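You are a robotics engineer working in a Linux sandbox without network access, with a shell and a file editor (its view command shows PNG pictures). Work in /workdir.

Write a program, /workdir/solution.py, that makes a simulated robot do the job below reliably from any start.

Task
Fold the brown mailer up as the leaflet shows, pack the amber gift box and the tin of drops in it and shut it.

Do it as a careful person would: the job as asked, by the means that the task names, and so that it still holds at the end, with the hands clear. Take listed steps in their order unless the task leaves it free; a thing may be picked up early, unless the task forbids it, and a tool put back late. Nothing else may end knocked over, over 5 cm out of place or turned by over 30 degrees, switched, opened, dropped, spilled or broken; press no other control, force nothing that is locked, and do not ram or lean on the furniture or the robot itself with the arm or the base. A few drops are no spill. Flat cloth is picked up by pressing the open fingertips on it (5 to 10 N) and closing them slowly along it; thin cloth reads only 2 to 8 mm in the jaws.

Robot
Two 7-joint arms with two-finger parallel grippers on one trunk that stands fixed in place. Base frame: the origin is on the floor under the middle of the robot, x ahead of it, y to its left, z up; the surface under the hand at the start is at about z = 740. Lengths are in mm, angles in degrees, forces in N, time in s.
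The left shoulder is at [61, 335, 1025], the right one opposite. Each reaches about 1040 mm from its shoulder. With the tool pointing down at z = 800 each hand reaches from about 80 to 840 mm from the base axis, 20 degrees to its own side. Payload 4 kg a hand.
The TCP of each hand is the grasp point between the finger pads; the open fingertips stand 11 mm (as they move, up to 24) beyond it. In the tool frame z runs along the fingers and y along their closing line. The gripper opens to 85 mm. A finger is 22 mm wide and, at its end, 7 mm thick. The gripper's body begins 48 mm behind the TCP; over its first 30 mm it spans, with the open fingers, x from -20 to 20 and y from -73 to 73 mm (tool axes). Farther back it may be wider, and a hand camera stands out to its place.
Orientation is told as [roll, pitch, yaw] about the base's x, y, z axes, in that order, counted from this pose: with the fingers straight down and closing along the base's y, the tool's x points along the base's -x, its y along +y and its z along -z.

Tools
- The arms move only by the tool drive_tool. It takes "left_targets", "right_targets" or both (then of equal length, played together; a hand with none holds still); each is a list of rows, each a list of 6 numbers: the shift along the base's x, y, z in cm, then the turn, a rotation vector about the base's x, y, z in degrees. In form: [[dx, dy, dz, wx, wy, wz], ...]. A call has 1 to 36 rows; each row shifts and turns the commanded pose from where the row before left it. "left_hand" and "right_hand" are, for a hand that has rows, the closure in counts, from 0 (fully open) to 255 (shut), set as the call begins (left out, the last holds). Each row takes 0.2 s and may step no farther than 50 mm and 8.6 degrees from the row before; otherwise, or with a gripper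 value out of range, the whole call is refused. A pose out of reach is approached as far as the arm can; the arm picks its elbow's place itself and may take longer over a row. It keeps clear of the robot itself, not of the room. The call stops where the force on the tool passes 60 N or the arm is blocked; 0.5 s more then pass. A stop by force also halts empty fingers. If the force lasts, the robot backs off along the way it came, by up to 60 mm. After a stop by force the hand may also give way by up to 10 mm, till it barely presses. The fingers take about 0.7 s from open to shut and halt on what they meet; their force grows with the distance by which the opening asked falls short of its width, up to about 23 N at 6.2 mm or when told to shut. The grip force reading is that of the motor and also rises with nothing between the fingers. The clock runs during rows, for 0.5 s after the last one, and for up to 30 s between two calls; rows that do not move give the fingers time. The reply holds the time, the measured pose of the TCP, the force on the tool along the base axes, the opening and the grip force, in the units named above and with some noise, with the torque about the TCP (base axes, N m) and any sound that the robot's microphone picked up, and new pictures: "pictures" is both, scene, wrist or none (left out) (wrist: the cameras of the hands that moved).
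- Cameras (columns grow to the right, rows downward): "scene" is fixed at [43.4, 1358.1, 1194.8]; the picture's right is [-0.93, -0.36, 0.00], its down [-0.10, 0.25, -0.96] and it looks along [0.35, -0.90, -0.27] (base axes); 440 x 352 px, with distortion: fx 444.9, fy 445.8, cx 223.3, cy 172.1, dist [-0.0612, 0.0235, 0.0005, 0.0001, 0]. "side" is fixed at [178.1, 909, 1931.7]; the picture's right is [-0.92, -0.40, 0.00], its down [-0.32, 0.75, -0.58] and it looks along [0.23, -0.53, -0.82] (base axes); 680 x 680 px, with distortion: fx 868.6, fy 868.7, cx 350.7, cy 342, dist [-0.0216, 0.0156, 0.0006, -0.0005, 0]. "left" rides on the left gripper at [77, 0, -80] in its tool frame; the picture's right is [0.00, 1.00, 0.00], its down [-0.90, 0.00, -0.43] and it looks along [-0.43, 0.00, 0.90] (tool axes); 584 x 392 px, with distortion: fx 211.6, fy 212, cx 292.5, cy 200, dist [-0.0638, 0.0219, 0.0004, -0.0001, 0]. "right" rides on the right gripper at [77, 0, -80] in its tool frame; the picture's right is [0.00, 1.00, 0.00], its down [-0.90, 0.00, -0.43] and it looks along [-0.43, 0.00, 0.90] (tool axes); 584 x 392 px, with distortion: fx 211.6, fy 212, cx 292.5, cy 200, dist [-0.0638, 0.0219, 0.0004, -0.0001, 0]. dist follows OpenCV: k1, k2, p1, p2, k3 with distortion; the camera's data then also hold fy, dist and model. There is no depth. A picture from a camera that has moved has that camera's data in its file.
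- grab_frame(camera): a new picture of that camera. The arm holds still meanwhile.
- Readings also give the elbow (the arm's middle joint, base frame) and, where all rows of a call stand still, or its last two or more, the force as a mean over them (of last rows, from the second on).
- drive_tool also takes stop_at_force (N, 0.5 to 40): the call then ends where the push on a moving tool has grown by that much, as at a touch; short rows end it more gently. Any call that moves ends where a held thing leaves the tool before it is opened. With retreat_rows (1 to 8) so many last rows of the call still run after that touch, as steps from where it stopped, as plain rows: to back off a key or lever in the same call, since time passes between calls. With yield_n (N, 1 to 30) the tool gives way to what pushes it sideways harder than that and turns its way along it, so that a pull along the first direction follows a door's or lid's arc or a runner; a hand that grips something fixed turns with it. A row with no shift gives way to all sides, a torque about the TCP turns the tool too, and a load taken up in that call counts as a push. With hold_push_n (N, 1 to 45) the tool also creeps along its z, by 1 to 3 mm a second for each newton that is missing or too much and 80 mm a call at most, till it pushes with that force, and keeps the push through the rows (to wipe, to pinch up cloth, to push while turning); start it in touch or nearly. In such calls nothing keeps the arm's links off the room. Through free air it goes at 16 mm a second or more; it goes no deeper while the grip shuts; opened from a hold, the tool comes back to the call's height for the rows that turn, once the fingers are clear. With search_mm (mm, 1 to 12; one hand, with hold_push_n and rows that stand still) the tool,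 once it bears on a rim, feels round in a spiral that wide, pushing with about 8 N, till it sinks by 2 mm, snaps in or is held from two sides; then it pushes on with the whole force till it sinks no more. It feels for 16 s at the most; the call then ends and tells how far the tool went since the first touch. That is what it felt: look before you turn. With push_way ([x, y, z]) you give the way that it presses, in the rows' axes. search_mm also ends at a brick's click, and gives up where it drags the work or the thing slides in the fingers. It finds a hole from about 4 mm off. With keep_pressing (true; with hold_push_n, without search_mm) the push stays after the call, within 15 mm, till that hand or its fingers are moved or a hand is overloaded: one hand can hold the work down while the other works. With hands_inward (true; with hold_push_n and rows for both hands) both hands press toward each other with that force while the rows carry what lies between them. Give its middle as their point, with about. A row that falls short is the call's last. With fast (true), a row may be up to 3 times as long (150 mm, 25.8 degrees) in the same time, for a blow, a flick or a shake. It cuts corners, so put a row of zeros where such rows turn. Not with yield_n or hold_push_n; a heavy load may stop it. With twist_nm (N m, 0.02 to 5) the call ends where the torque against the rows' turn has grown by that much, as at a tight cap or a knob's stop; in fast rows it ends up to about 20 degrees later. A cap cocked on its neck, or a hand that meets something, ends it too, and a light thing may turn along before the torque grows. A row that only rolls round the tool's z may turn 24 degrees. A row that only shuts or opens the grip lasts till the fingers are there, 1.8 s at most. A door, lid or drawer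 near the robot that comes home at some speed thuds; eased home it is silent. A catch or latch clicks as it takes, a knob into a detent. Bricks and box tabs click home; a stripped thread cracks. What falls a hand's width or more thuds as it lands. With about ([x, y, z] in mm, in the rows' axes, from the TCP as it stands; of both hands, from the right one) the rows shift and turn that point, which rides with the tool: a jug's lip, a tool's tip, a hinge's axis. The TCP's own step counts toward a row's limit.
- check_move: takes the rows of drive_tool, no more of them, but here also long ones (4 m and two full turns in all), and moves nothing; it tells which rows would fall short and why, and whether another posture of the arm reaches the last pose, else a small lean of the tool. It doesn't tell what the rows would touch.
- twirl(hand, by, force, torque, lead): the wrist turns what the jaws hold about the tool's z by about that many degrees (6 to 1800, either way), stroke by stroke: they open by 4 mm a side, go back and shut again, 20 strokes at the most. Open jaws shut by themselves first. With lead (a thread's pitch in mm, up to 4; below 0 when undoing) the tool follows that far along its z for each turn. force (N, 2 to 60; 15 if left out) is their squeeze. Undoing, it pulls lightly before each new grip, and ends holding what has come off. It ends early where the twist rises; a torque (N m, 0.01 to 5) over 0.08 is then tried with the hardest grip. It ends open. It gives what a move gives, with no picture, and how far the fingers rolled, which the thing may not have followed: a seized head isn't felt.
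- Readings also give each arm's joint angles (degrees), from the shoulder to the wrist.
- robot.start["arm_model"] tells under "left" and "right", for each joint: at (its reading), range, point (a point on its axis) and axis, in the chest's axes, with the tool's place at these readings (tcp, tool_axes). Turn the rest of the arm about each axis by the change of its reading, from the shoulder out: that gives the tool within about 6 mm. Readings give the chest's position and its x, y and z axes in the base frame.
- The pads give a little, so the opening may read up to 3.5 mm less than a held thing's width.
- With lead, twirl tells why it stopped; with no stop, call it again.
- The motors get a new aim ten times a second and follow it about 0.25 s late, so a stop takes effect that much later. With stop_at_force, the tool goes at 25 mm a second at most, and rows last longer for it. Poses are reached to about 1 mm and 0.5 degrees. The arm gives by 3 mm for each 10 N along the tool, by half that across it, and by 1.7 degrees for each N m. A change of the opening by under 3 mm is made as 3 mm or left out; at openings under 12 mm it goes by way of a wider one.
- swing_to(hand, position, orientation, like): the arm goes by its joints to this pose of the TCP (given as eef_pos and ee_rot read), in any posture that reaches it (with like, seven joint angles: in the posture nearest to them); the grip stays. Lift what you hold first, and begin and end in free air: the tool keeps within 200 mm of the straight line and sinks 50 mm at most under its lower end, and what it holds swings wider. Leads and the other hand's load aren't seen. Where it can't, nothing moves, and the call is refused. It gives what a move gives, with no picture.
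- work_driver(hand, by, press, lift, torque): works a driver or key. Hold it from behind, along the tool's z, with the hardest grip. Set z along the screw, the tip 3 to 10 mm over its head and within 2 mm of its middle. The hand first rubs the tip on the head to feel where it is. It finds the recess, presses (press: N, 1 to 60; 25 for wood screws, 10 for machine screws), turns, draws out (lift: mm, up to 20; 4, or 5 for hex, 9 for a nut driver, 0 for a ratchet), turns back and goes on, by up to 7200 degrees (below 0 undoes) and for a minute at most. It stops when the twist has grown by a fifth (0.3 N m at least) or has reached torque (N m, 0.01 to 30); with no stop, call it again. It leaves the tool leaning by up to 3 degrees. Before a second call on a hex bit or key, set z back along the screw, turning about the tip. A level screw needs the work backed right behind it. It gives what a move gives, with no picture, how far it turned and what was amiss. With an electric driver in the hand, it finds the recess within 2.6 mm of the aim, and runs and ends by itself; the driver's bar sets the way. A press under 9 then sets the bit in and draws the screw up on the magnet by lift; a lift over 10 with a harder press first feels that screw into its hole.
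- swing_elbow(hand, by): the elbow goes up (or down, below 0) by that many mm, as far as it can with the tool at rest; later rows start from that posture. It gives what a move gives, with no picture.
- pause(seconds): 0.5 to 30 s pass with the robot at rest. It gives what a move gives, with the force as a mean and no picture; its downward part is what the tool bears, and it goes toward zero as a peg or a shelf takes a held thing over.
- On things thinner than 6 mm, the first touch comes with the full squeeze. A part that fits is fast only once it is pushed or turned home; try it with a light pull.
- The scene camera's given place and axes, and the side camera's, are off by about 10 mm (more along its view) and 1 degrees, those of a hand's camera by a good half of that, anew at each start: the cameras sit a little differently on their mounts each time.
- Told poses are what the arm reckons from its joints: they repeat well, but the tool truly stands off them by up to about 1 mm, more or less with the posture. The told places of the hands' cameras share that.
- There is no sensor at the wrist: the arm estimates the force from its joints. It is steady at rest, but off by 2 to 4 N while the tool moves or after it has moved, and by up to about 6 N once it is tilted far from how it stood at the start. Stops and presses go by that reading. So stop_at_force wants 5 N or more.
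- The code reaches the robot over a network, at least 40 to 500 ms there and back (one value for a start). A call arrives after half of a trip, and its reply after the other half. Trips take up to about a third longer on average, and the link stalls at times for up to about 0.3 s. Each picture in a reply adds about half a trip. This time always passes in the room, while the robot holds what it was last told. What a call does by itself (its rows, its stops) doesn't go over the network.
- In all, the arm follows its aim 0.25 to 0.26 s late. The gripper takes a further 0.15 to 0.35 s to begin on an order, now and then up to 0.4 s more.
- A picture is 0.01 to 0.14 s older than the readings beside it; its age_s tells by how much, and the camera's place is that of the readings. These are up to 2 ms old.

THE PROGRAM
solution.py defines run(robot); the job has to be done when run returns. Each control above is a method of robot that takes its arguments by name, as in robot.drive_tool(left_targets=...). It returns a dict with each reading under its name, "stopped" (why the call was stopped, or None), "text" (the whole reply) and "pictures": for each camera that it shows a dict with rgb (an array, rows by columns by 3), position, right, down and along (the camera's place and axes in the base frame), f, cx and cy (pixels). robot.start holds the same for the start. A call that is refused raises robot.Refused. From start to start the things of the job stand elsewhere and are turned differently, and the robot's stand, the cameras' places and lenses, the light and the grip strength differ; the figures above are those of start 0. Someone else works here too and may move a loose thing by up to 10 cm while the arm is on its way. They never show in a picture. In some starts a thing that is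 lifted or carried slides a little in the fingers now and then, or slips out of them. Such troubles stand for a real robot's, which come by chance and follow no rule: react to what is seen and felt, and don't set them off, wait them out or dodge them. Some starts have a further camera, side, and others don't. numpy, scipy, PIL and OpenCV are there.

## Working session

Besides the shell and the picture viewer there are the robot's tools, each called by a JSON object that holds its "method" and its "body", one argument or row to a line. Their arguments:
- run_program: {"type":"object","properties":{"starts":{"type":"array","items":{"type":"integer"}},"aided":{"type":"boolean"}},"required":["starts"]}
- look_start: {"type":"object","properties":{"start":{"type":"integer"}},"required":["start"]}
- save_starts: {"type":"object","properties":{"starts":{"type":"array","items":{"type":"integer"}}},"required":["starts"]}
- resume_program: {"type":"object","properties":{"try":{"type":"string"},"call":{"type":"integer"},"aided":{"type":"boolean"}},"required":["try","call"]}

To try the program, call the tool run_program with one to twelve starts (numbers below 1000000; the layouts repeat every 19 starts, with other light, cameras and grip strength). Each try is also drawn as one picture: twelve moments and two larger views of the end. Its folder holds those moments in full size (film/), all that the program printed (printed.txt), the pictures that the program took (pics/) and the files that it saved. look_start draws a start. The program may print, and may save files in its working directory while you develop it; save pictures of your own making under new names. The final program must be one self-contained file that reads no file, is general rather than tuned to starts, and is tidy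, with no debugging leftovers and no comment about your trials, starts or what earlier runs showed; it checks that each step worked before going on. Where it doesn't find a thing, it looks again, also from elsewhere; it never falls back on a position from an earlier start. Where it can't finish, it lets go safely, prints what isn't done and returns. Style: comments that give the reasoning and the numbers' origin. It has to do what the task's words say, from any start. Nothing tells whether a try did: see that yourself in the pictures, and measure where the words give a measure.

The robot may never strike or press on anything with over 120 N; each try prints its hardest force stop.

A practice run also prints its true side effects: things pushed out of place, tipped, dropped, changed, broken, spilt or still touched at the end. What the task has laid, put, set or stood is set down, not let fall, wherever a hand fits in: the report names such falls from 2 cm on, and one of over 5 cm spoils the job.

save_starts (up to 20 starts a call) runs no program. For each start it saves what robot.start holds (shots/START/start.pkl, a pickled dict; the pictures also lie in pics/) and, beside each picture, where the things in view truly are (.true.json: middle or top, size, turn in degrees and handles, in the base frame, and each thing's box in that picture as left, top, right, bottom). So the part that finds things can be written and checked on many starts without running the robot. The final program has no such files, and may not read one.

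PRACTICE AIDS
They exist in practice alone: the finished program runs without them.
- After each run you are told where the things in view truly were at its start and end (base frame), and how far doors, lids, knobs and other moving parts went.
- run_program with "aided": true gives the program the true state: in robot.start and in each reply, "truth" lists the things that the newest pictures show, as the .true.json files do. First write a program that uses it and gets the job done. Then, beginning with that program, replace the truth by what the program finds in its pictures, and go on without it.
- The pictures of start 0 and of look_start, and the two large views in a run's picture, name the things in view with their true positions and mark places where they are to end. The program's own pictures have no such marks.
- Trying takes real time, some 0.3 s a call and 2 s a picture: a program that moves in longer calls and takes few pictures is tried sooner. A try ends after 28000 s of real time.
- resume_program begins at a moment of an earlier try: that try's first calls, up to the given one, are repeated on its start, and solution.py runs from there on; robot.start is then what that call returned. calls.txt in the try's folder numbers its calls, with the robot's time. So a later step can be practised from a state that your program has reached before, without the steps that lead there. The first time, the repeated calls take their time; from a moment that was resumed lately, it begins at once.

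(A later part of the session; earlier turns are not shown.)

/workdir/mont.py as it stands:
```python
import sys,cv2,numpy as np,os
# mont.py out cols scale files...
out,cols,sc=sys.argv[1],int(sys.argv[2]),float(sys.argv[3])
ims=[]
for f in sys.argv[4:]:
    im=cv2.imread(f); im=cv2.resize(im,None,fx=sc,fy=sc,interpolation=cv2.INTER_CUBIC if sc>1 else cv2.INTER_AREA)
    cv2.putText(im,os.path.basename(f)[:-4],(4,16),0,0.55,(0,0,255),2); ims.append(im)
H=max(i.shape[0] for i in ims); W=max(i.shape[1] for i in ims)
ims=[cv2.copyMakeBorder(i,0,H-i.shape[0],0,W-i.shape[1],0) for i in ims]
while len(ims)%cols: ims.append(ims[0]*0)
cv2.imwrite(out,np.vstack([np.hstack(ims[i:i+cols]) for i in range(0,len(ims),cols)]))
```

```bash
cd /workdir; ls runs | tail -5; cat lg; ./lg | cut -c1-200 | head -60; ls runs/024_start24 runs/024_start24/pics | head -60
```

```text
022_start5
023_start24
023_start5
023_start6
024_start24
#!/bin/bash
# newest run's logs
n=$(ls -d /workdir/runs/* | sed 's/.*\///; s/_.*//' | sort -n | tail -1)
for d in /workdir/runs/${n}_*; do echo "== $d"; cat $d/log.txt 2>/dev/null; done
== /workdir/runs/024_start24
pinched 2.9 [210] 516,1,742 -90.0 t0 F=82 B=76 LFe=88 RFe=88 RBe=87 | L 2,-0,2 R 0,-1,-1  
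under [213] 520,2,762 -90.0 t18 LBe=86 | L 0,-1,1 R 0,-3,0  
down [214] 518,0,742 -90.0 t0 Lo=8 Lt=5 Li=4 | L 2,-3,-1 R 3,-3,16  
O88 [217] 518,0,742 -90.0 t0 Lo=83 Lt=8 Li=7 | L 3,0,2 R 3,-3,16  
upright [218] 516,0,742 -90.0 t0 F=88 LFe=89 | L 0,-0,1 R -2,-5,14  
O rest [220] 516,0,742 -90.0 t0 lid=6 LFe=88 Lt=1 Li=1 | L 2,-1,0 R -2,-5,14  
B push [224] 517,0,742 -90.0 t0 B=88 | L 2,-1,-1 R -2,-5,13  
B rest [226] 517,0,742 -90.0 t0  | L 3,-2,0 R -2,-5,13  
O88 [236] 517,0,742 -90.0 t0 LFe=89 LBe=89 Lo=85 Lt=5 Li=4 | L 2,-1,0 R -1,-4,13  
I0 [239] 517,0,742 -90.0 t0 Lo=88 | L 1,-1,-0 R -2,-5,13  
I25 [240] 517,0,742 -90.0 t0 Lo=90 Lt=12 Li=10 | L 2,-0,2 R -2,-4,13  
I50 [241] 517,0,742 -90.0 t0 Lt=29 Li=14 | L 1,1,1 R -2,-4,13  
I75 [242] 517,0,741 -90.0 t0 Lt=58 | L 0,-1,4 R -1,-4,13  
I90 [243] 517,0,741 -90.0 t0 Lt=82 Li=11 | L 3,0,4 R -1,-4,13  
I110 [244] 517,0,741 -90.0 t0 Lt=100 Li=12 | L 3,-1,4 R -1,-4,13  
I125 [245] 517,0,741 -90.0 t0 Li=26 | L 3,-0,1 R -1,-4,13  
w30 31.2 [247] 516,2,741 -90.0 t0 Li=46 | L 1,-6,3 R -1,-3,12  
w18 20.8 [248] 517,3,741 -90.0 t0 Li=63 | L 2,-5,3 R -0,-2,12  
w9 20.3 [250] 517,4,742 -90.0 t0 Lo=89 Lt=96 Li=66 | L 1,-7,2 R 0,0,11  
open [252] 516,9,741 -90.0 t0 Lt=93 Li=55 | L 1,-1,2 R -0,-2,2  
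free [253] 469,22,810 -95.0 t46 F=86 B=85 Lo=87 Lt=81 Li=49 Ro=4 Rt=1 | L 2,0,-0 R -2,-2,2  
pinched 0.0 [272] 552,-317,767 -180.0 t22 F=92 B=70 LBe=86 Li=35 Ro=2 | L 2,-2,2 R -0,2,8  
   STOP stopped in row 3 (right hand): the force on the tool passed its limit at 64 N (the readings are from after the stop); the commanded pose is now the measured one
under [275] 554,-346,742 180.0 t1 Ro=0 | L 1,-0,0 R -1,-0,5  
down [276] 554,-346,742 180.0 t0  | L 1,-2,-1 R -1,-0,6  
O88 [279] 549,-152,784 -179.0 t39 F=70 LFe=88 Lo=49 | L -0,-2,1 R -1,-2,1  
upright [280] 548,-152,784 -179.0 t39  | L 2,-2,1 R -1,-1,1  
O rest [282] 580,-279,814 -179.0 t68 F=58 | L 3,-3,1 R -0,-2,-1  
O88 [292] 490,-74,794 -27.0 t26 F=88 B=47 LBe=99 Lt=56 Lw=1 | L -10,13,3 R 10,-20,11  
I0 [295] 488,-84,784 -31.0 t39 F=73 B=52 lid=4 LBe=87 RBe=86 Lw=-0 | L 1,-0,0 R 0,-0,0  
I25 [296] 490,-82,784 -30.0 t40 F=74 LBe=91 | L 0,0,0 R 2,-2,1  
I50 [297] 498,-72,783 -24.0 t38 F=78 LBe=112 Lo=53 Lt=58 | L 0,0,0 R 0,-2,2  
I75 [298] 507,-61,778 -17.0 t33 F=84 B=50 LBe=135 | L 0,-0,1 R 0,-4,0  
I90 [300] 511,-50,771 -15.0 t26 B=43 LBe=138 Lt=61 Li=36 | L 0,-1,2 R 1,-4,2  
I110 [301] 515,-45,765 -13.0 t21 F=77 B=40 LBe=136 Lt=60 | L 0,-1,2 R 0,-1,1  
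I125 [302] 516,-44,763 -13.0 t19 F=78 B=38 LBe=134 Lt=58 | L 0,-2,2 R 0,-1,-0  
w30 30.4 [303] 518,-43,760 -13.0 t16 B=36 LBe=131 Lo=51 Lt=56 Li=35 | L 0,-2,2 R -0,0,-0  
w18 17.9 [304] 520,-42,758 -13.0 t15 F=76 | L 0,-2,2 R -1,-1,-0  
w9 3.1 [306] 508,-39,757 -1.0 t13 B=31 LBe=165 | L 0,0,2 R 2,-2,1  
open [308] 508,-38,759 0.0 t15 F=73 | L 0,0,2 R 1,-2,-0  
free [309] 506,-66,790 1.0 t46 F=64 B=46 LBe=93 Lo=50 | L 2,-1,-1 R 1,-0,-0  
   swing refused it found no way there; nothing moved
   FAR right hand out of reach, approached as far as the arm can: row 1 (row 1: joint 4 at its end (1 is at the shoulder); short by 18.0 mm and 6.0 degrees)
   FAR right hand out of reach, approached as far as the arm can: row 2 (row 2: joint 4, 6 at its end (1 is at the shoulder); short by 11.0 mm and 3.0 degrees)
   FAR right hand out of reach, approached as far as the arm can: row 4 (row 4: joint 6 at its end (1 is at the shoulder); short by 11.0 mm and 2.0 degrees)
   FAR right hand out of reach, approached as far as the arm can: row 2 (row 2: joint 6 at its end (1 is at the shoulder); short by 25.0 mm and 5.0 degrees)
front held 0.0 [323] 518,-65,794 8.0 t52 F=70 Rt=-0 | L 1,-2,-1 R 1,1,-0  
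wing pinched 0.0 [337] 518,-65,794 8.0 t52  | L 2,-2,-0 R 1,1,0  
   FAR left hand out of reach, approached as far as the arm can: row 16 (row 16: the arm would meet the other arm; short by 3.0 mm and 3.0 degrees)
w90 [341] 518,-65,794 8.0 t52 B=52 | L -1,-3,-2 R 1,2,1  
   FAR left hand out of reach, approached as far as the arm can: row 1 (row 1: the arm would meet the other arm; short by 3.0 mm and 4.0 degrees)
w140 [342] 518,-66,794 8.0 t52  | L -0,-2,-2 R 1,1,1  
   FAR left hand out of reach, approached as far as the arm can: row 7 (row 7: the arm would meet the other arm; short by 3.0 mm and 5.0 degrees)
w156 [346] 520,-67,794 9.0 t52 Lo=54 Lt=58 | L 1,-3,-0 R 1,1,1  
wing held [355] 520,-67,794 9.0 t52  | L 1,-3,-0 R 1,1,1  
   FAR left hand out of reach, approached as far as the arm can: row 1 (row 1: the arm would meet the other arm; short by 3.0 mm and 5.0 degrees)
   FAR left hand out of reach, approached as far as the arm can: row 1 (row 1: the arm would meet the other arm; short by 4.0 mm and 4.0 degrees)
wing rest [357] 523,-68,794 9.0 t52 Lo=58 | L 1,-3,-0 R 1,1,1  
   FAR right hand out of reach, approached as far as the arm can: row 1 (row 1: the arm would meet the other arm; short by 45.0 mm and 0.0 degrees)
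runs/024_start24:
calls.txt
film
film.png
jl.txt
log.txt
pics
printed.txt
solution.py

runs/024_start24/pics:
137_left.json
137_left.png
137_scene.json
137_scene.png
139_left.json
139_left.png
139_right.json
139_right.png
139_scene.json
139_scene.png
167_right.json
167_right.png
167_scene.json
167_scene.png
169_left.json
169_left.png
169_right.json
169_right.png
169_scene.json
169_scene.png
233_left.json
233_left.png
233_scene.json
233_scene.png
239_left.json
239_left.png
239_right.json
239_right.png
239_scene.json
239_scene.png
```

```bash
cd /workdir; cat lib1.py; cat st3.py
```

```text
import numpy as np, cv2, time
from scipy.spatial.transform import Rotation as Rot
R0=np.diag([-1.,1.,-1.])
def V(*a): return np.array(a,float)
def rotv(w): return Rot.from_rotvec(w,degrees=True).as_matrix()
def sin(a): return np.sin(np.radians(a))
def cos(a): return np.cos(np.radians(a))
NAME={-1:'left',1:'right'}
SHORT={'front wall':'F','back wall':'B','lid':'lid','tuck flap':'tuck','left front ear':'LFe','right front ear':'RFe','left back ear':'LBe','right back ear':'RBe','left outer wall':'Lo','left wall top':'Lt','left inner wall':'Li','right outer wall':'Ro','right wall top':'Rt','right inner wall':'Ri','left lid wing':'Lw','right lid wing':'Rw'}
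def log(*a):
    with open('log.txt','a') as f: print(*a,file=f)
def axes(q):
    """pose = [x,y,z, lean rotation vector x,y, yaw]"""
    return rotv([q[3],q[4],0])@rotv([0,0,q[5]])@R0
TIP=V(0,0,24)
class Bot:
    def __init__(s,robot):
        s.r=robot; s.last=robot.start; s.cmd={}; s.A={}; s.c=V(430,0,740); s.ps=0
        for h in NAME: s.sync(h,-h*150)
        s.see()
    def pose(s,h,near=None):
        near=s.cmd[h][5] if near is None else near
        R=Rot.from_euler('xyz',s.last[NAME[h]+'_ee_rot'],degrees=True).as_matrix(); n=R[:,2]; w=np.cross([0,0,1],n)
        w=w/max(1e-9,np.linalg.norm(w))*np.degrees(np.arccos(min(1,n[2]))); Z=rotv(-w)@R; y=np.degrees(np.arctan2(Z[1,0],Z[0,0]))
        return V(*s.last[NAME[h]+'_eef_pos'],w[0],w[1],near+(y-near+180)%360-180)
    def sync(s,h,near=None): s.cmd[h]=s.pose(h,near)
    def see(s):
        t={x['name']:x for x in s.last.get('truth',[])}; s.t=t; s.seen=[]
        for k,v in SHORT.items():
            if 'brown mailer '+k in t: s.A[v]=t['brown mailer '+k]['now']; s.seen.append(v)
    def locate(s):
        t=s.t
        if 'brown mailer' not in t: log('   mailer unseen'); return
        m=t['brown mailer']; A=[(0,0)]; B=[m['centre'][:2]]
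        for n,q in(('front wall',(0,-66.7)),('back wall',(0,66.7)),('left outer wall',(-108.5,0)),('right outer wall',(108.5,0))):
            if 'brown mailer '+n in t: A.append(q); B.append(t['brown mailer '+n]['pivot'][:2])
        A=np.array(A,float); B=np.array(B,float); yaw=m['yaw']; c=B.mean(0)-rotv([0,0,yaw])[:2,:2]@A.mean(0)
        s.c=V(c[0],c[1],740); s.ps=(yaw+90+180)%360-180
    def dirn(s,h,d): return rotv([0,0,s.ps-90])@V(h*d[0],d[1],d[2])
    def P(s,h,a,v,z,out=0,back=0,spin=0,tip=TIP,n=None):
        """hand h with its tip at (a outward, v, z); n: face normal the closed finger touches from"""
        l=s.dirn(h,(out,back,0)); q=V(0,0,0,-l[1],l[0],s.ps-h*spin); R=axes(q)
        if n is not None:
            k=-R.T@s.dirn(h,n); tip=V(11*np.clip(k[0]*6,-1,1),6*np.clip(k[1]*6,-1,1),24)
        q[:3]=s.c+s.dirn(h,(a,v,z))-R@V(*tip); return q
    def rows(s,h,way,step,turn):
        p=s.cmd[h]; pts=[p]
        for q in way:
            n=max(1,int(np.ceil(max(np.linalg.norm(q[:3]-p[:3])/step,(np.linalg.norm(q[3:5]-p[3:5])+abs(q[5]-p[5]))/turn)-1e-6)))
            pts+=[p+(q-p)*(i+1)/n for i in range(n)]; p=q
        s.cmd[h]=p
        return [[float(x) for x in(*(b[:3]-a[:3])/10,*Rot.from_matrix(axes(b)@axes(a).T).as_rotvec(degrees=True))] for a,b in zip(pts,pts[1:])]
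    def go(s,ways,grip={},step=45,turn=8.4,**k):
        if k.get('fast'): step,turn=100,24
        rows={h:s.rows(h,w,step,turn) for h,w in ways.items()}; n=max(map(len,rows.values()))
        for i in range(0,n,36):
            a={NAME[h]+'_targets':(r+[[0.]*6]*n)[i:min(n,i+36)] for h,r in rows.items()}
            a.update({NAME[h]+'_hand':int(g) for h,g in grip.items()})
            s.last=s.r.drive_tool(**a,**k); s.see()
            if 'left_elbow' in s.last: print(round(s.last['time_s'],1),*[np.round(s.last[n+k]).astype(int).tolist() for n in NAME.values() for k in('_joint angles','_elbow','_eef_pos','_ee_rot')],sep='|',file=open('jl.txt','a'))
            far=[l for l in s.last['text'].split('\n') if 'reach' in l or 'short' in l]
            if far or s.last['stopped']:
                log('   FAR' if far else '   STOP',(far[0] if far else s.last['stopped'])[:170])
                for h in rows: s.sync(h)
                if 'left the tool' in (s.last['stopped'] or ''): return s.go({h:w[-1:] for h,w in ways.items()},grip,step,turn,**k)
                return False
        return True
    def show(s,tag):
        m=s.t.get('brown mailer',{}); L=s.last; f=lambda v:','.join('%.0f'%x for x in v)
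        a=' '.join('%s=%.0f'%(k,s.A[k]) for k in s.seen if abs(s.A[k]-getattr(s,'shown',{}).get(k,0))>1.2)
        s.shown=getattr(s,'shown',{}); s.shown.update({k:s.A[k] for k in s.seen if abs(s.A[k]-s.shown.get(k,0))>1.2})
        snd=' '.join(l for l in L['text'].split('\n') if 'sound' in l or 'click' in l)[:60]
        log('%s [%.0f]'%(tag,L['time_s']),f(m.get('centre',[])),m.get('yaw'),'t%s'%m.get('tilt'),a,'| L',f(L['left_contact_force']),'R',f(L['right_contact_force']),snd,s.r.notes() if type(s.r).__module__=='rep' else '')
    def snap(s,tag,**k):
        if type(s.r).__module__=='rep': s.r.snap(tag,**k)
def span(a,b,d=8): return np.linspace(a,b,int(np.ceil(abs(a-b)/d))+1)[1:]
def turned(q,o,w):
    """pose q after a rigid turn w (rotation vector, degrees) about the point o"""
    T=rotv(w); R=T@axes(q)@R0; n=R[:,2]; l=np.cross([0,0,1],n); l=l/max(1e-9,np.linalg.norm(l))*np.degrees(np.arccos(min(1,n[2])))
    Z=rotv(-l)@R; y=np.degrees(np.arctan2(Z[1,0],Z[0,0])); near=q[5]+w[2]
    return V(*(o+T@(q[:3]-o)),l[0],l[1],near+(y-near+180)%360-180)
def shift(q,d): return q+V(*d,0,0,0)
def up(q,dz): return shift(q,(0,0,dz))
def tipz(w): return -32+57.12*np.sqrt(1-((w/2-5)/57.12)**2)-.9
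def counts(w): return int(np.clip((85.2-w)*3,0,255))
def unit(v): return v/np.linalg.norm(v)
def posture(h,q,sw):
    """joint angles for pose q with the elbow swung outward by sw"""
    R=axes(q); t=R[:,2]; S=V(61,-h*335,1025); W=q[:3]-310*t; d=min(np.linalg.norm(W-S),733); n=unit(W-S)
    a=(421**2-314**2+d*d)/2/d; e=unit(V(0,0,1)-n*n[2]); u=unit(a*n+np.sqrt(421**2-a*a)*(cos(sw)*e+sin(sw)*h*np.cross(n,e))); f=unit(d*n-421*u)
    a2,a4,a6=unit(np.cross(V(0,0,1),u)),unit(np.cross(u,f)),unit(np.cross(f,t))
    bend=lambda a,b:np.degrees(np.arccos(np.clip(a@b,-1,1)))
    roll=lambda a,b,k:-h*np.degrees(np.arctan2(np.cross(a,b)@k,a@b))
    return [float(x) for x in(h*np.degrees(np.arctan2(u[1],u[0])),bend(u,V(0,0,1)),roll(a2,a4,u),bend(u,f),roll(a4,a6,f),bend(f,t),roll(np.cross(t,a6),R[:,0],t))]
def swing(b,h,q,sw=25):
    if type(b.r).__module__=='rep':
        b.r.useik=False; b.go({h:[up(b.cmd[h],max(0,q[2]-b.cmd[h][2])),q]},fast=True); b.r.useik=True
        return b.r.arm[NAME[h]].set(posture(h,q,sw),q[:3],axes(q))
    rpy=Rot.from_matrix(axes(q)@R0).as_euler('xyz',degrees=True)
    try: b.last=b.r.swing_to(hand=NAME[h],position=q[:3].tolist(),orientation=rpy.tolist(),like=posture(h,q,sw))
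    except b.r.Refused as e: log('   swing refused',str(e)[:200]); return b.go({h:[q]})
    b.see(); b.cmd[h]=q.copy(); d=b.pose(h)-q
    print('swing',h,np.round(posture(h,q,sw)),np.round(b.last[NAME[h]+'_joint angles']),d.round(1),file=open('jl.txt','a')); return True
def wait(b,t): b.last=b.r.pause(seconds=t); b.see()
def home(b):
    todo=[-1,1]
    for k in range(4):
        if not todo: break
        h=todo.pop(0)
        try: b.last=b.r.swing_to(hand=NAME[h],position=[480,-h*210,980],orientation=[0,0,-h*20],like=[-5,30,-34,85,17,71,128]); b.sync(h,-h*20); b.see()
        except b.r.Refused as e: log('refused',str(e)[:200]); todo.append(h)
    b.show('home')
def press(b,g,a,v,out=15,back=0,spin=0,z=3,force=35,high=80,also={}):
    H=lambda dz:b.P(g,a,v,z+dz,out,back,spin,n=(0,0,1))
    b.go({g:[H(high),H(14)],**also},{g:255}); b.go({g:[H(-8)]},step=11)
    b.go({g:[b.cmd[g]]*6},hold_push_n=force,push_way=[0,0,-1],keep_pressing=True)
def lift(b,g,dz=80):
    b.go({g:[up(b.cmd[g],dz)]}); b.sync(g)
def face(b,h,a,hinge,t,r,out,back,spin=0,over=0):
    """closed finger on the outer face of the front (hinge=-1) or back (+1) wall at fold angle t, r from the crease"""
    v=hinge*(66.7+r*cos(t)+1.5*sin(t)); z=1.5+r*sin(t)-1.5*cos(t)
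    if over: return b.P(h,a,v,z,out,back,spin,tip=(hinge*11,0,24-over))
    return b.P(h,a,v,z,out,back,spin,n=(0,hinge*sin(t),-cos(t)))
def drag(b,target):
    for k in range(3):
        b.locate(); d=target-b.c[:2]
        if np.linalg.norm(d)<15 and abs(b.ps)<4: break
        D=lambda z:{h:[b.P(h,212,0,z,0,0,40)] for h in NAME}
        b.go(D(60),{-1:255,1:255},fast=True); b.go(D(12)); b.go(D(-2),step=8)
        c,ps=b.c.copy(),b.ps; w={h:[] for h in NAME}; n=int(max(np.linalg.norm(d),abs(ps)*3.7)/20)+1
        over=1+10/max(np.linalg.norm(d),abs(ps)*3.7)
        for i in range(1,n+1):
            b.c=c+V(*d,0)*i/n*over; b.ps=ps*(1-i/n*over)
            for h in NAME: w[h]+=D(-2)[h]
        b.go(w); b.go(D(40)); b.show('drag')
def raise_lid(b):
    h=-1
    def E(th,d,dz=-1):
        r=180-d*.95
        return b.P(h,132-d*.32,66.7+r*cos(th),r*sin(th)+dz,0,0,19,tip=(11,0,24))
    press(b,1,-10,0,12,force=30,also={h:[E(0,-7,60),E(0,-7,20)]})
    for k in range(4):
        b.go({h:[E(0,-7)]},step=15); b.go({h:[E(0,6)]})
        b.go({h:[E(4,6),E(10,7),E(18,8),E(26,8),E(34,8),E(42,8)]}); b.show('lift')
        b.go({h:[E(34,7),E(26,6),E(20,4),E(16,0),E(14,-10),E(0,-7,30)]}); b.show('rel')
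        if b.A.get('B',0)+.6*b.A.get('lid',0)>3.5: return True
def lidpush(b,th,a=66,r=215):
    cs,sn=cos(th),sin(th); o=1.5+11*sn+(30*cs if cs>0 else -5.4*cs)
    return b.P(-1,a,66.7+r*cs+o*sn,max(6,1.5+r*sn-o*cs),50-max(0,th-90)*.6,0,0)
def back_wall(b):
    h,g=-1,1
    b.go({h:[b.P(h,125,285,50,50,0,0),lidpush(b,0,110)]}); b.go({h:[lidpush(b,0)]},step=15)
    b.go({h:[lidpush(b,t) for t in span(0,80)]}); b.show('B80')
    b.go({h:[lidpush(b,t) for t in span(80,20,13)]}); lift(b,g,50); b.locate()
    press(b,g,205,0,14,high=45)
    b.go({h:[lidpush(b,t) for t in span(20,143)]})
    E=lambda t,r:face(b,h,40,1,t,r,10,12)
    b.go({h:[E(138,190),E(133,100),E(130,55),E(140,55),E(150,55),E(160,55)]}); b.show('B160')
    wait(b,7); b.show('B held')
    b.go({h:[E(145,55),E(130,55),E(133,100),E(138,190),lidpush(b,135)]+[lidpush(b,x) for x in span(135,76,12)]+[lidpush(b,74,190),b.P(h,260,60,150,15,0,20)]}); lift(b,g,60); b.show('B rest')
def front_wall(b,top=156):
    h,g=-1,1; b.locate()
    def K(t): return b.P(g,20,66.7+175*cos(t)-1.5*sin(t),1.5+175*sin(t)+1.5*cos(t),15,min(-10,75-t-15),0,tip=(-11,0,24))
    def E(t):
        back=np.interp(t,[32,80],[-33,-15]); out=np.interp(t,[32,80],[8,20]); a=np.interp(t,[32,90],[28,42])
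        return face(b,h,a,-1,t,68.6,out,back,over=np.interp(t,[32,60,100],[22,19,14])) if t<=100 else face(b,h,a,-1,t,54,out,back)
    u=E(32); fw=b.dirn(h,(0,-1,0)); pre=shift(u,30*fw)
    b.go({g:[b.P(g,230,-20,200,10,0,0),K(110)],h:[up(b.cmd[h],100),b.P(h,100,-90,150,0,-10,0)]},fast=True)
    swing(b,h,up(pre,90),40)
    b.go({g:[K(t) for t in span(110,52)]}); b.show('seesaw'); b.snap('seesaw',az=110)
    b.go({h:[pre,u]})
    b.go({g:[K(t) for t in span(52,96)]})
    press(b,g,-8,15,25,0); b.show('held'); b.snap('held',az=110); b.locate()
    b.go({h:[E(x) for x in span(32,top)]}); b.show('F%d'%top); wait(b,6); b.show('F held')
    b.go({h:[E(x) for x in span(top,72,14)]+[up(shift(E(72),15*fw),70)]}); lift(b,g); b.show('F rest')
def ear(b,h,e,top=172):
    """e=-1 front ear, +1 back ear"""
    W=82 if e<0 else 76
    w=V(0,e*cos(W),sin(W)); n=V(0,-e*sin(W),cos(W)); o=V(105.5,e*66.7,1.5); U=V(1,0,0)
    def E(t,l=46):
        r=np.interp(t,[90,150],[24,17])
        m=sin(t)*U-cos(t)*n; p=o+r*w+l*(cos(t)*U+sin(t)*n)+1.5*m
        out,back=(np.interp(t,[0,90,170],[15,28,15]),np.interp(t,[0,120],[0,3])) if e<0 else (np.interp(t,[60,150],[52,40]),np.interp(t,[0,130],[12,-10]))
        return b.P(h,*p,out,back,0 if e<0 else 20,n=m)
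    s=shift(E(0),b.dirn(h,(0,e*40,0))); side=b.dirn(h,(1,0,0))
    b.go({h:[shift(up(s,50),60*side),s]})
    b.go({h:[E(x) for x in span(-20,top,18)]}); b.show('ear%d'%top); b.snap('ear',az=140 if h<0 else 220)
    b.go({h:[E(x) for x in span(top,60,28)]+[shift(up(E(60),50),60*side)]}); b.show('ear rest')
def ears(b,h):
    g=-h
    b.go({h:[up(b.cmd[h],60),b.P(h,240,0,130,30,0,0)],g:[up(b.cmd[g],60),b.P(g,100,-10,130,15,0,0)]},fast=True); b.locate()
    swing(b,h,b.cmd[h],45); swing(b,g,b.cmd[g],25)
    press(b,g,35,-5,15,0,force=30)
    for e in(1,-1): ear(b,h,e)
    lift(b,g)
def pinch_front(b,g,a=72,deep=32,f=82,out=6):
    """hand g takes the front wall from above"""
    U=b.dirn(1,(1,0,0)); fo=b.c+b.dirn(1,(0,-66.7,1.5)); bo=b.c+b.dirn(1,(0,66.7,0))
    def G(th,r,t=0): return turned(turned(b.P(g,a,-66.7,1.5+r,out,0,90),fo,U*(90-th)),bo,-U*t)
    b.go({g:[V(*G(f,150)[:3],*b.cmd[g][3:])]},{g:counts(45)},fast=True); swing(b,g,G(f,130),30)
    b.go({g:[G(f,78),G(f,68-deep)]},step=25)
    b.go({g:[b.cmd[g]]*3},{g:255}); b.show('pinched %.1f'%b.last[NAME[g]+'_grip_width']); return lambda t,F=f:G(F,68-deep,t)
def side(b,h,first):
    g=-h; away=b.dirn(h,(1,0,0)); F=82 if first else 86
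    b.go({h:[up(b.cmd[h],max(0,900-b.cmd[h][2]))],g:[up(b.cmd[g],max(0,900-b.cmd[g][2]))]},{h:255},fast=True); b.locate()
    def E(t,out,spin,v,over=14): return b.P(h,108.5+139.5*cos(t)+1.5*sin(t),v,1.5+139.5*sin(t)-1.5*cos(t),out,0,spin,tip=(0,h*7*cos(spin),24-over))
    A=lambda t:E(t,45-t*.3,180,-42); u=A(9.5); ready=up(shift(u,35*away),90)
    b.go({h:[V(*b.P(h,270,-42,170)[:3],*b.cmd[h][3:])]},fast=True); swing(b,h,ready,0)
    G=pinch_front(b,g,f=F)
    b.go({g:[G(6),G(12),G(18)]})
    b.go({h:[shift(u,35*away),u]}); b.show('under'); b.snap('under',az=180+h*50)
    b.go({g:[G(12),G(6),up(G(0),-8)]}); b.show('down')
    b.go({h:[A(x) for x in span(10,88)]}); b.show('O88')
    b.go({g:[up(G(0,f),-6) for f in span(F,89)]}); b.show('upright')
    via=b.P(h,280,-10,170,35,0,180)
    b.go({h:[A(x) for x in span(88,36,13)]+[via]}); b.show('O rest')
    if first:
        L=lambda t,a=88:face(b,h,a,1,t,160,45,10,180)
        b.go({h:[L(58,220),L(58)]+[L(x) for x in span(58,90.5)]}); b.show('B push')
        b.go({h:[L(70),L(70,220),via]}); b.show('B rest')
    R=lambda t:E(t,15*(88-t)/52,0,-8)
    swing(b,h,up(shift(R(36),25*away),90),30)
    b.go({h:[shift(R(36),10*away)]+[R(x) for x in span(36,88)]}); b.show('O88')
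    def S(a,z,w=46,out=0,v=-8): return b.P(h,a,v,z,out,0,0,tip=(0,h*w/2,tipz(w)))
    b.go({h:[S(118,116)]}); b.go({h:[b.cmd[h]]*3},{h:counts(46)}); b.show('I0')
    for t,a,z in ((25,99,112),(50,83,103),(75,72,85),(90,65,70),(110,65,54),(125,65,42)):
        b.go({h:[S(a,z)]},step=15); b.show('I%d'%t)
    b.snap('I125',az=180+h*50)
    for w,z in((30,35),(18,33),(9.6,33)):
        b.go({h:[S(110.5-w,z,w)]*4},{h:counts(w) if w>10 else 255},pictures='both' if w<10 else 'none'); b.show('w%d %.1f'%(w,b.last[NAME[h]+'_grip_width']))
    b.go({h:[b.cmd[h]]*3,g:[b.cmd[g]]*3},{h:counts(30),g:counts(25)}); b.show('open')
    b.go({h:[up(b.cmd[h],100)],g:[up(b.cmd[g],100)]},pictures='both'); b.sync(h); b.sync(g); b.show('free'); b.snap('free',az=220,el=35,dist=600)
```

```bash
cd /workdir; cat st4.py; tail -40 solution.py; cat mk
```

```text
def lidpt(a,r,d,lam): return V(a,66.7-r*sin(lam)-d*cos(lam),68.8+r*cos(lam)-d*sin(lam))
def back_off(b,h,d):
    b.go({h:[shift(b.cmd[h],-d*axes(b.cmd[h])[:,2])]}); b.sync(h)
def hold_front(b,g,out=38,sw=35):
    """pinch the front wall near hand g's end, leaning outward"""
    q=turned(b.P(g,60,-66.7,49,out,0,90),b.c+b.dirn(1,(0,-66.7,1.5)),b.dirn(1,(3,0,0))); ax=axes(q)[:,2]
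    b.go({g:[V(*b.P(g,200,-66,230)[:3],*b.cmd[g][3:])]},{g:counts(30)},fast=True); swing(b,g,shift(q,-90*ax),sw)
    b.go({g:[shift(q,-40*ax),q]},step=25); b.go({g:[q]*3},{g:255}); b.go({g:[up(q,-5)]}); b.show('front held %.1f'%b.last[NAME[g]+'_grip_width'])
def free_front(b,g):
    b.go({g:[up(b.cmd[g],5)]*3},{g:counts(25)}); back_off(b,g,90)
def wing(b,h,out=45,top=156,hold=8,spin=90,sw=20):
    o=b.c+b.dirn(h,lidpt(97,0,0,0))
    q=b.P(h,*lidpt(97+27,72,0,0),out,0,spin); G=lambda t,s=0:turned(shift(q,-s*axes(q)[:,2]),o,(0,0,-h*t))
    b.go({h:[V(*b.P(h,230,0,230)[:3],*b.cmd[h][3:])]},{h:counts(50)},fast=True); swing(b,h,G(0,90),sw)
    b.go({h:[G(0)]}); b.go({h:[G(0)]*3},{h:255}); b.show('wing pinched %.1f'%b.last[NAME[h]+'_grip_width'])
    for a,c in((0,90),(90,140),(140,top)): b.go({h:[G(t) for t in span(a,c)]}); b.show('w%d'%c)
    b.snap('wing',az=180-h*30); wait(b,hold); b.show('wing held')
    b.go({h:[G(t) for t in span(top,90)]}); b.go({h:[G(90)]*2+[G(90,70)]},{h:counts(22)}); b.show('wing rest')
def close(b,h=1,a=15,pitch=88,lam=-12,sw=45):
    g=-h; U=b.dirn(1,(1,0,0)); o=b.c+b.dirn(h,lidpt(0,0,0,0)); k=b.c+b.dirn(h,lidpt(0,130,0,0))
    def G(T,la,d=32): return turned(turned(b.P(h,*lidpt(60,130+d,0,0),0,0,90),k,U*T),o,U*la)
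    b.go({h:[up(b.cmd[h],60)]},{h:counts(75)}); swing(b,h,G(0,2,100),sw)
    b.go({h:[G(0,2)]}); b.go({h:[G(0,2)]*4},{h:255}); b.show('tuck pinched %.1f'%b.last[NAME[h]+'_grip_width'])
    n=12; b.go({h:[G((pitch-lam)*i/n,2+(lam-2)*i/n) for i in range(1,n+1)]}); b.show('pitched'); b.snap('pitched',az=250); wait(b,5)
    b.go({h:[G(85,-8),G(70,-4),G(55,0)]}); b.go({h:[G(55,0)]*2+[G(55,0,85)]},{h:counts(30)}); b.show('tuck rest')
    def S(T,w,la=0,d=42,tilt=0):
        """front finger on the tuck, d from its crease"""
        p=lidpt(a,130+d*cos(T)+1.5*sin(T),d*sin(T)-1.5*cos(T),0); q=b.P(h,*p,0,0,90,tip=(0,0,tipz(w)))
        q=shift(q,b.dirn(h,(0,w/2+np.interp(T,[80,110],[5,0]),0)))
        return turned(turned(q,b.c+b.dirn(h,p),-U*tilt),o,U*la)
    b.go({h:[up(S(45,60),35)]},{h:counts(60)})
    b.go({h:[S(T,60,np.interp(T,[45,85,120],[0,3,-2])) for T in span(30,120,15)]}); b.show('T120'); b.snap('T120',az=250)
    b.go({h:[S(135,45,-2)]*2},{h:counts(42)}); b.show('T135')
    b.go({h:[S(150,25)]*3},{h:counts(25)}); b.show('T150 %.1f'%b.last[NAME[h]+'_grip_width']); b.snap('T150',az=250)
    free_front(b,g); b.go({g:[b.P(g,220,-20,190,25,0,60)]})
    C=lambda la:up(S(150,25,la,tilt=np.interp(la,[0,72],[0,25])),-3)
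    for a0,a1 in((0,25),(25,50),(50,72)):
        b.go({h:[C(x) for x in span(a0,a1,6)]}); b.show('lid%d'%a1)
    b.snap('lid72',az=250)
    Q=lambda la,dz=0:up(b.P(g,*lidpt(25,62,-1.5,la),20,15,150,n=(0,0,1)),dz)
    b.go({g:[Q(72,70),Q(72,10)]},{g:255}); b.go({g:[Q(73)]}); b.show('on lid')
    q=b.cmd[h]; b.go({h:[q,shift(q,-20*axes(q)[:,2]),shift(q,-45*axes(q)[:,2]+b.dirn(h,(0,-12,0))),shift(q,-90*axes(q)[:,2]+b.dirn(h,(0,-20,0)))]},{h:counts(36)},step=10); b.show('let go'); b.snap('let go',az=250)
    b.go({g:[Q(x) for x in span(73,90,3)]}); b.show('lid90')
    b.go({g:[Q(90,-6)]},pictures='both'); b.show('pressed')
    b.go({h:[b.P(h,150,-80,170,20,-15,60)]},{h:255},fast=True)
    press(b,h,40,-48,20,-20,40,z=71,force=20,high=60); wait(b,3); b.show('pressed front')
    b.go({g:[up(b.cmd[g],60)],h:[up(b.cmd[h],60)]},step=10,pictures='both'); b.show('released'); b.snap('end',az=220)
def lid_work(b):
    b.locate(); hold_front(b,1); wing(b,-1); free_front(b,1)
    b.go({1:[V(*b.P(1,230,-40,230)[:3],*b.cmd[1][3:])]},fast=True); b.locate(); hold_front(b,-1); wing(b,1); close(b)
    b.snap('wing',az=180-h*30); wait(b,hold); b.show('wing held')
    b.go({h:[G(t) for t in span(top,90)]}); b.go({h:[G(90)]*2+[G(90,70)]},{h:counts(22)}); b.show('wing rest')
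def close(b,h=1,a=15,pitch=88,lam=-12,sw=45):
    g=-h; U=b.dirn(1,(1,0,0)); o=b.c+b.dirn(h,lidpt(0,0,0,0)); k=b.c+b.dirn(h,lidpt(0,130,0,0))
    def G(T,la,d=32): return turned(turned(b.P(h,*lidpt(60,130+d,0,0),0,0,90),k,U*T),o,U*la)
    b.go({h:[up(b.cmd[h],60)]},{h:counts(75)}); swing(b,h,G(0,2,100),sw)
    b.go({h:[G(0,2)]}); b.go({h:[G(0,2)]*4},{h:255}); b.show('tuck pinched %.1f'%b.last[NAME[h]+'_grip_width'])
    n=12; b.go({h:[G((pitch-lam)*i/n,2+(lam-2)*i/n) for i in range(1,n+1)]}); b.show('pitched'); b.snap('pitched',az=250); wait(b,5)
    b.go({h:[G(85,-8),G(70,-4),G(55,0)]}); b.go({h:[G(55,0)]*2+[G(55,0,85)]},{h:counts(30)}); b.show('tuck rest')
    def S(T,w,la=0,d=42,tilt=0):
        """front finger on the tuck, d from its crease"""
        p=lidpt(a,130+d*cos(T)+1.5*sin(T),d*sin(T)-1.5*cos(T),0); q=b.P(h,*p,0,0,90,tip=(0,0,tipz(w)))
        q=shift(q,b.dirn(h,(0,w/2+np.interp(T,[80,110],[5,0]),0)))
        return turned(turned(q,b.c+b.dirn(h,p),-U*tilt),o,U*la)
    b.go({h:[up(S(45,60),35)]},{h:counts(60)})
    b.go({h:[S(T,60,np.interp(T,[45,85,120],[0,3,-2])) for T in span(30,120,15)]}); b.show('T120'); b.snap('T120',az=250)
    b.go({h:[S(135,45,-2)]*2},{h:counts(42)}); b.show('T135')
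    b.go({h:[S(150,25)]*3},{h:counts(25)}); b.show('T150 %.1f'%b.last[NAME[h]+'_grip_width']); b.snap('T150',az=250)
    free_front(b,g); b.go({g:[b.P(g,220,-20,190,25,0,60)]})
    C=lambda la:up(S(150,25,la,tilt=np.interp(la,[0,72],[0,25])),-3)
    for a0,a1 in((0,25),(25,50),(50,72)):
        b.go({h:[C(x) for x in span(a0,a1,6)]}); b.show('lid%d'%a1)
    b.snap('lid72',az=250)
    Q=lambda la,dz=0:up(b.P(g,*lidpt(25,62,-1.5,la),20,15,150,n=(0,0,1)),dz)
    b.go({g:[Q(72,70),Q(72,10)]},{g:255}); b.go({g:[Q(73)]}); b.show('on lid')
    q=b.cmd[h]; b.go({h:[q,shift(q,-20*axes(q)[:,2]),shift(q,-45*axes(q)[:,2]+b.dirn(h,(0,-12,0))),shift(q,-90*axes(q)[:,2]+b.dirn(h,(0,-20,0)))]},{h:counts(36)},step=10); b.show('let go'); b.snap('let go',az=250)
    b.go({g:[Q(x) for x in span(73,90,3)]}); b.show('lid90')
    b.go({g:[Q(90,-6)]},pictures='both'); b.show('pressed')
    b.go({h:[b.P(h,150,-80,170,20,-15,60)]},{h:255},fast=True)
    press(b,h,40,-48,20,-20,40,z=71,force=20,high=60); wait(b,3); b.show('pressed front')
    b.go({g:[up(b.cmd[g],60)],h:[up(b.cmd[h],60)]},step=10,pictures='both'); b.show('released'); b.snap('end',az=220)
def lid_work(b):
    b.locate(); hold_front(b,1); wing(b,-1); free_front(b,1)
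    b.go({1:[V(*b.P(1,230,-40,230)[:3],*b.cmd[1][3:])]},fast=True); b.locate(); hold_front(b,-1); wing(b,1); close(b)
def run(robot):
    import traceback
    b=Bot(robot); b.A={k:0 for k in SHORT.values()}; b.locate()
    try:
        side(b,-1,1); side(b,1,0); lid_work(b); wait(b,5); b.show('end')
    except Exception: log(traceback.format_exc()[-600:])
#!/bin/bash
# mk stagefiles... < main
(cd /workdir; cat lib1.py "$@"; cat) > /workdir/solution.py; python3 -m py_compile /workdir/solution.py
```

```bash
cd /workdir; python3 mont.py /tmp/m.png 3 1.0 runs/024_start24/pics/137_left.png runs/024_start24/pics/137_scene.png runs/024_start24/pics/139_left.png runs/024_start24/pics/139_right.png runs/024_start24/pics/139_scene.png; sed -n 125,145p runs/024_start24/calls.txt | cut -c1-220
```

```text
125 293.2 s drive_tool
126 295.1 s drive_tool
127 296.2 s drive_tool
128 297.3 s drive_tool
129 298.4 s drive_tool
130 299.5 s drive_tool
131 300.6 s drive_tool
132 301.5 s drive_tool
133 303.0 s drive_tool
134 304.5 s drive_tool
135 306.0 s drive_tool
136 308.1 s drive_tool
137 309.4 s drive_tool
138 312.4 s drive_tool
139 313.6 s drive_tool
140 319.5 s drive_tool
141 321.6 s drive_tool
142 322.7 s drive_tool
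143 324.8 s drive_tool
144 333.7 s swing_to
145 334.8 s drive_tool
```

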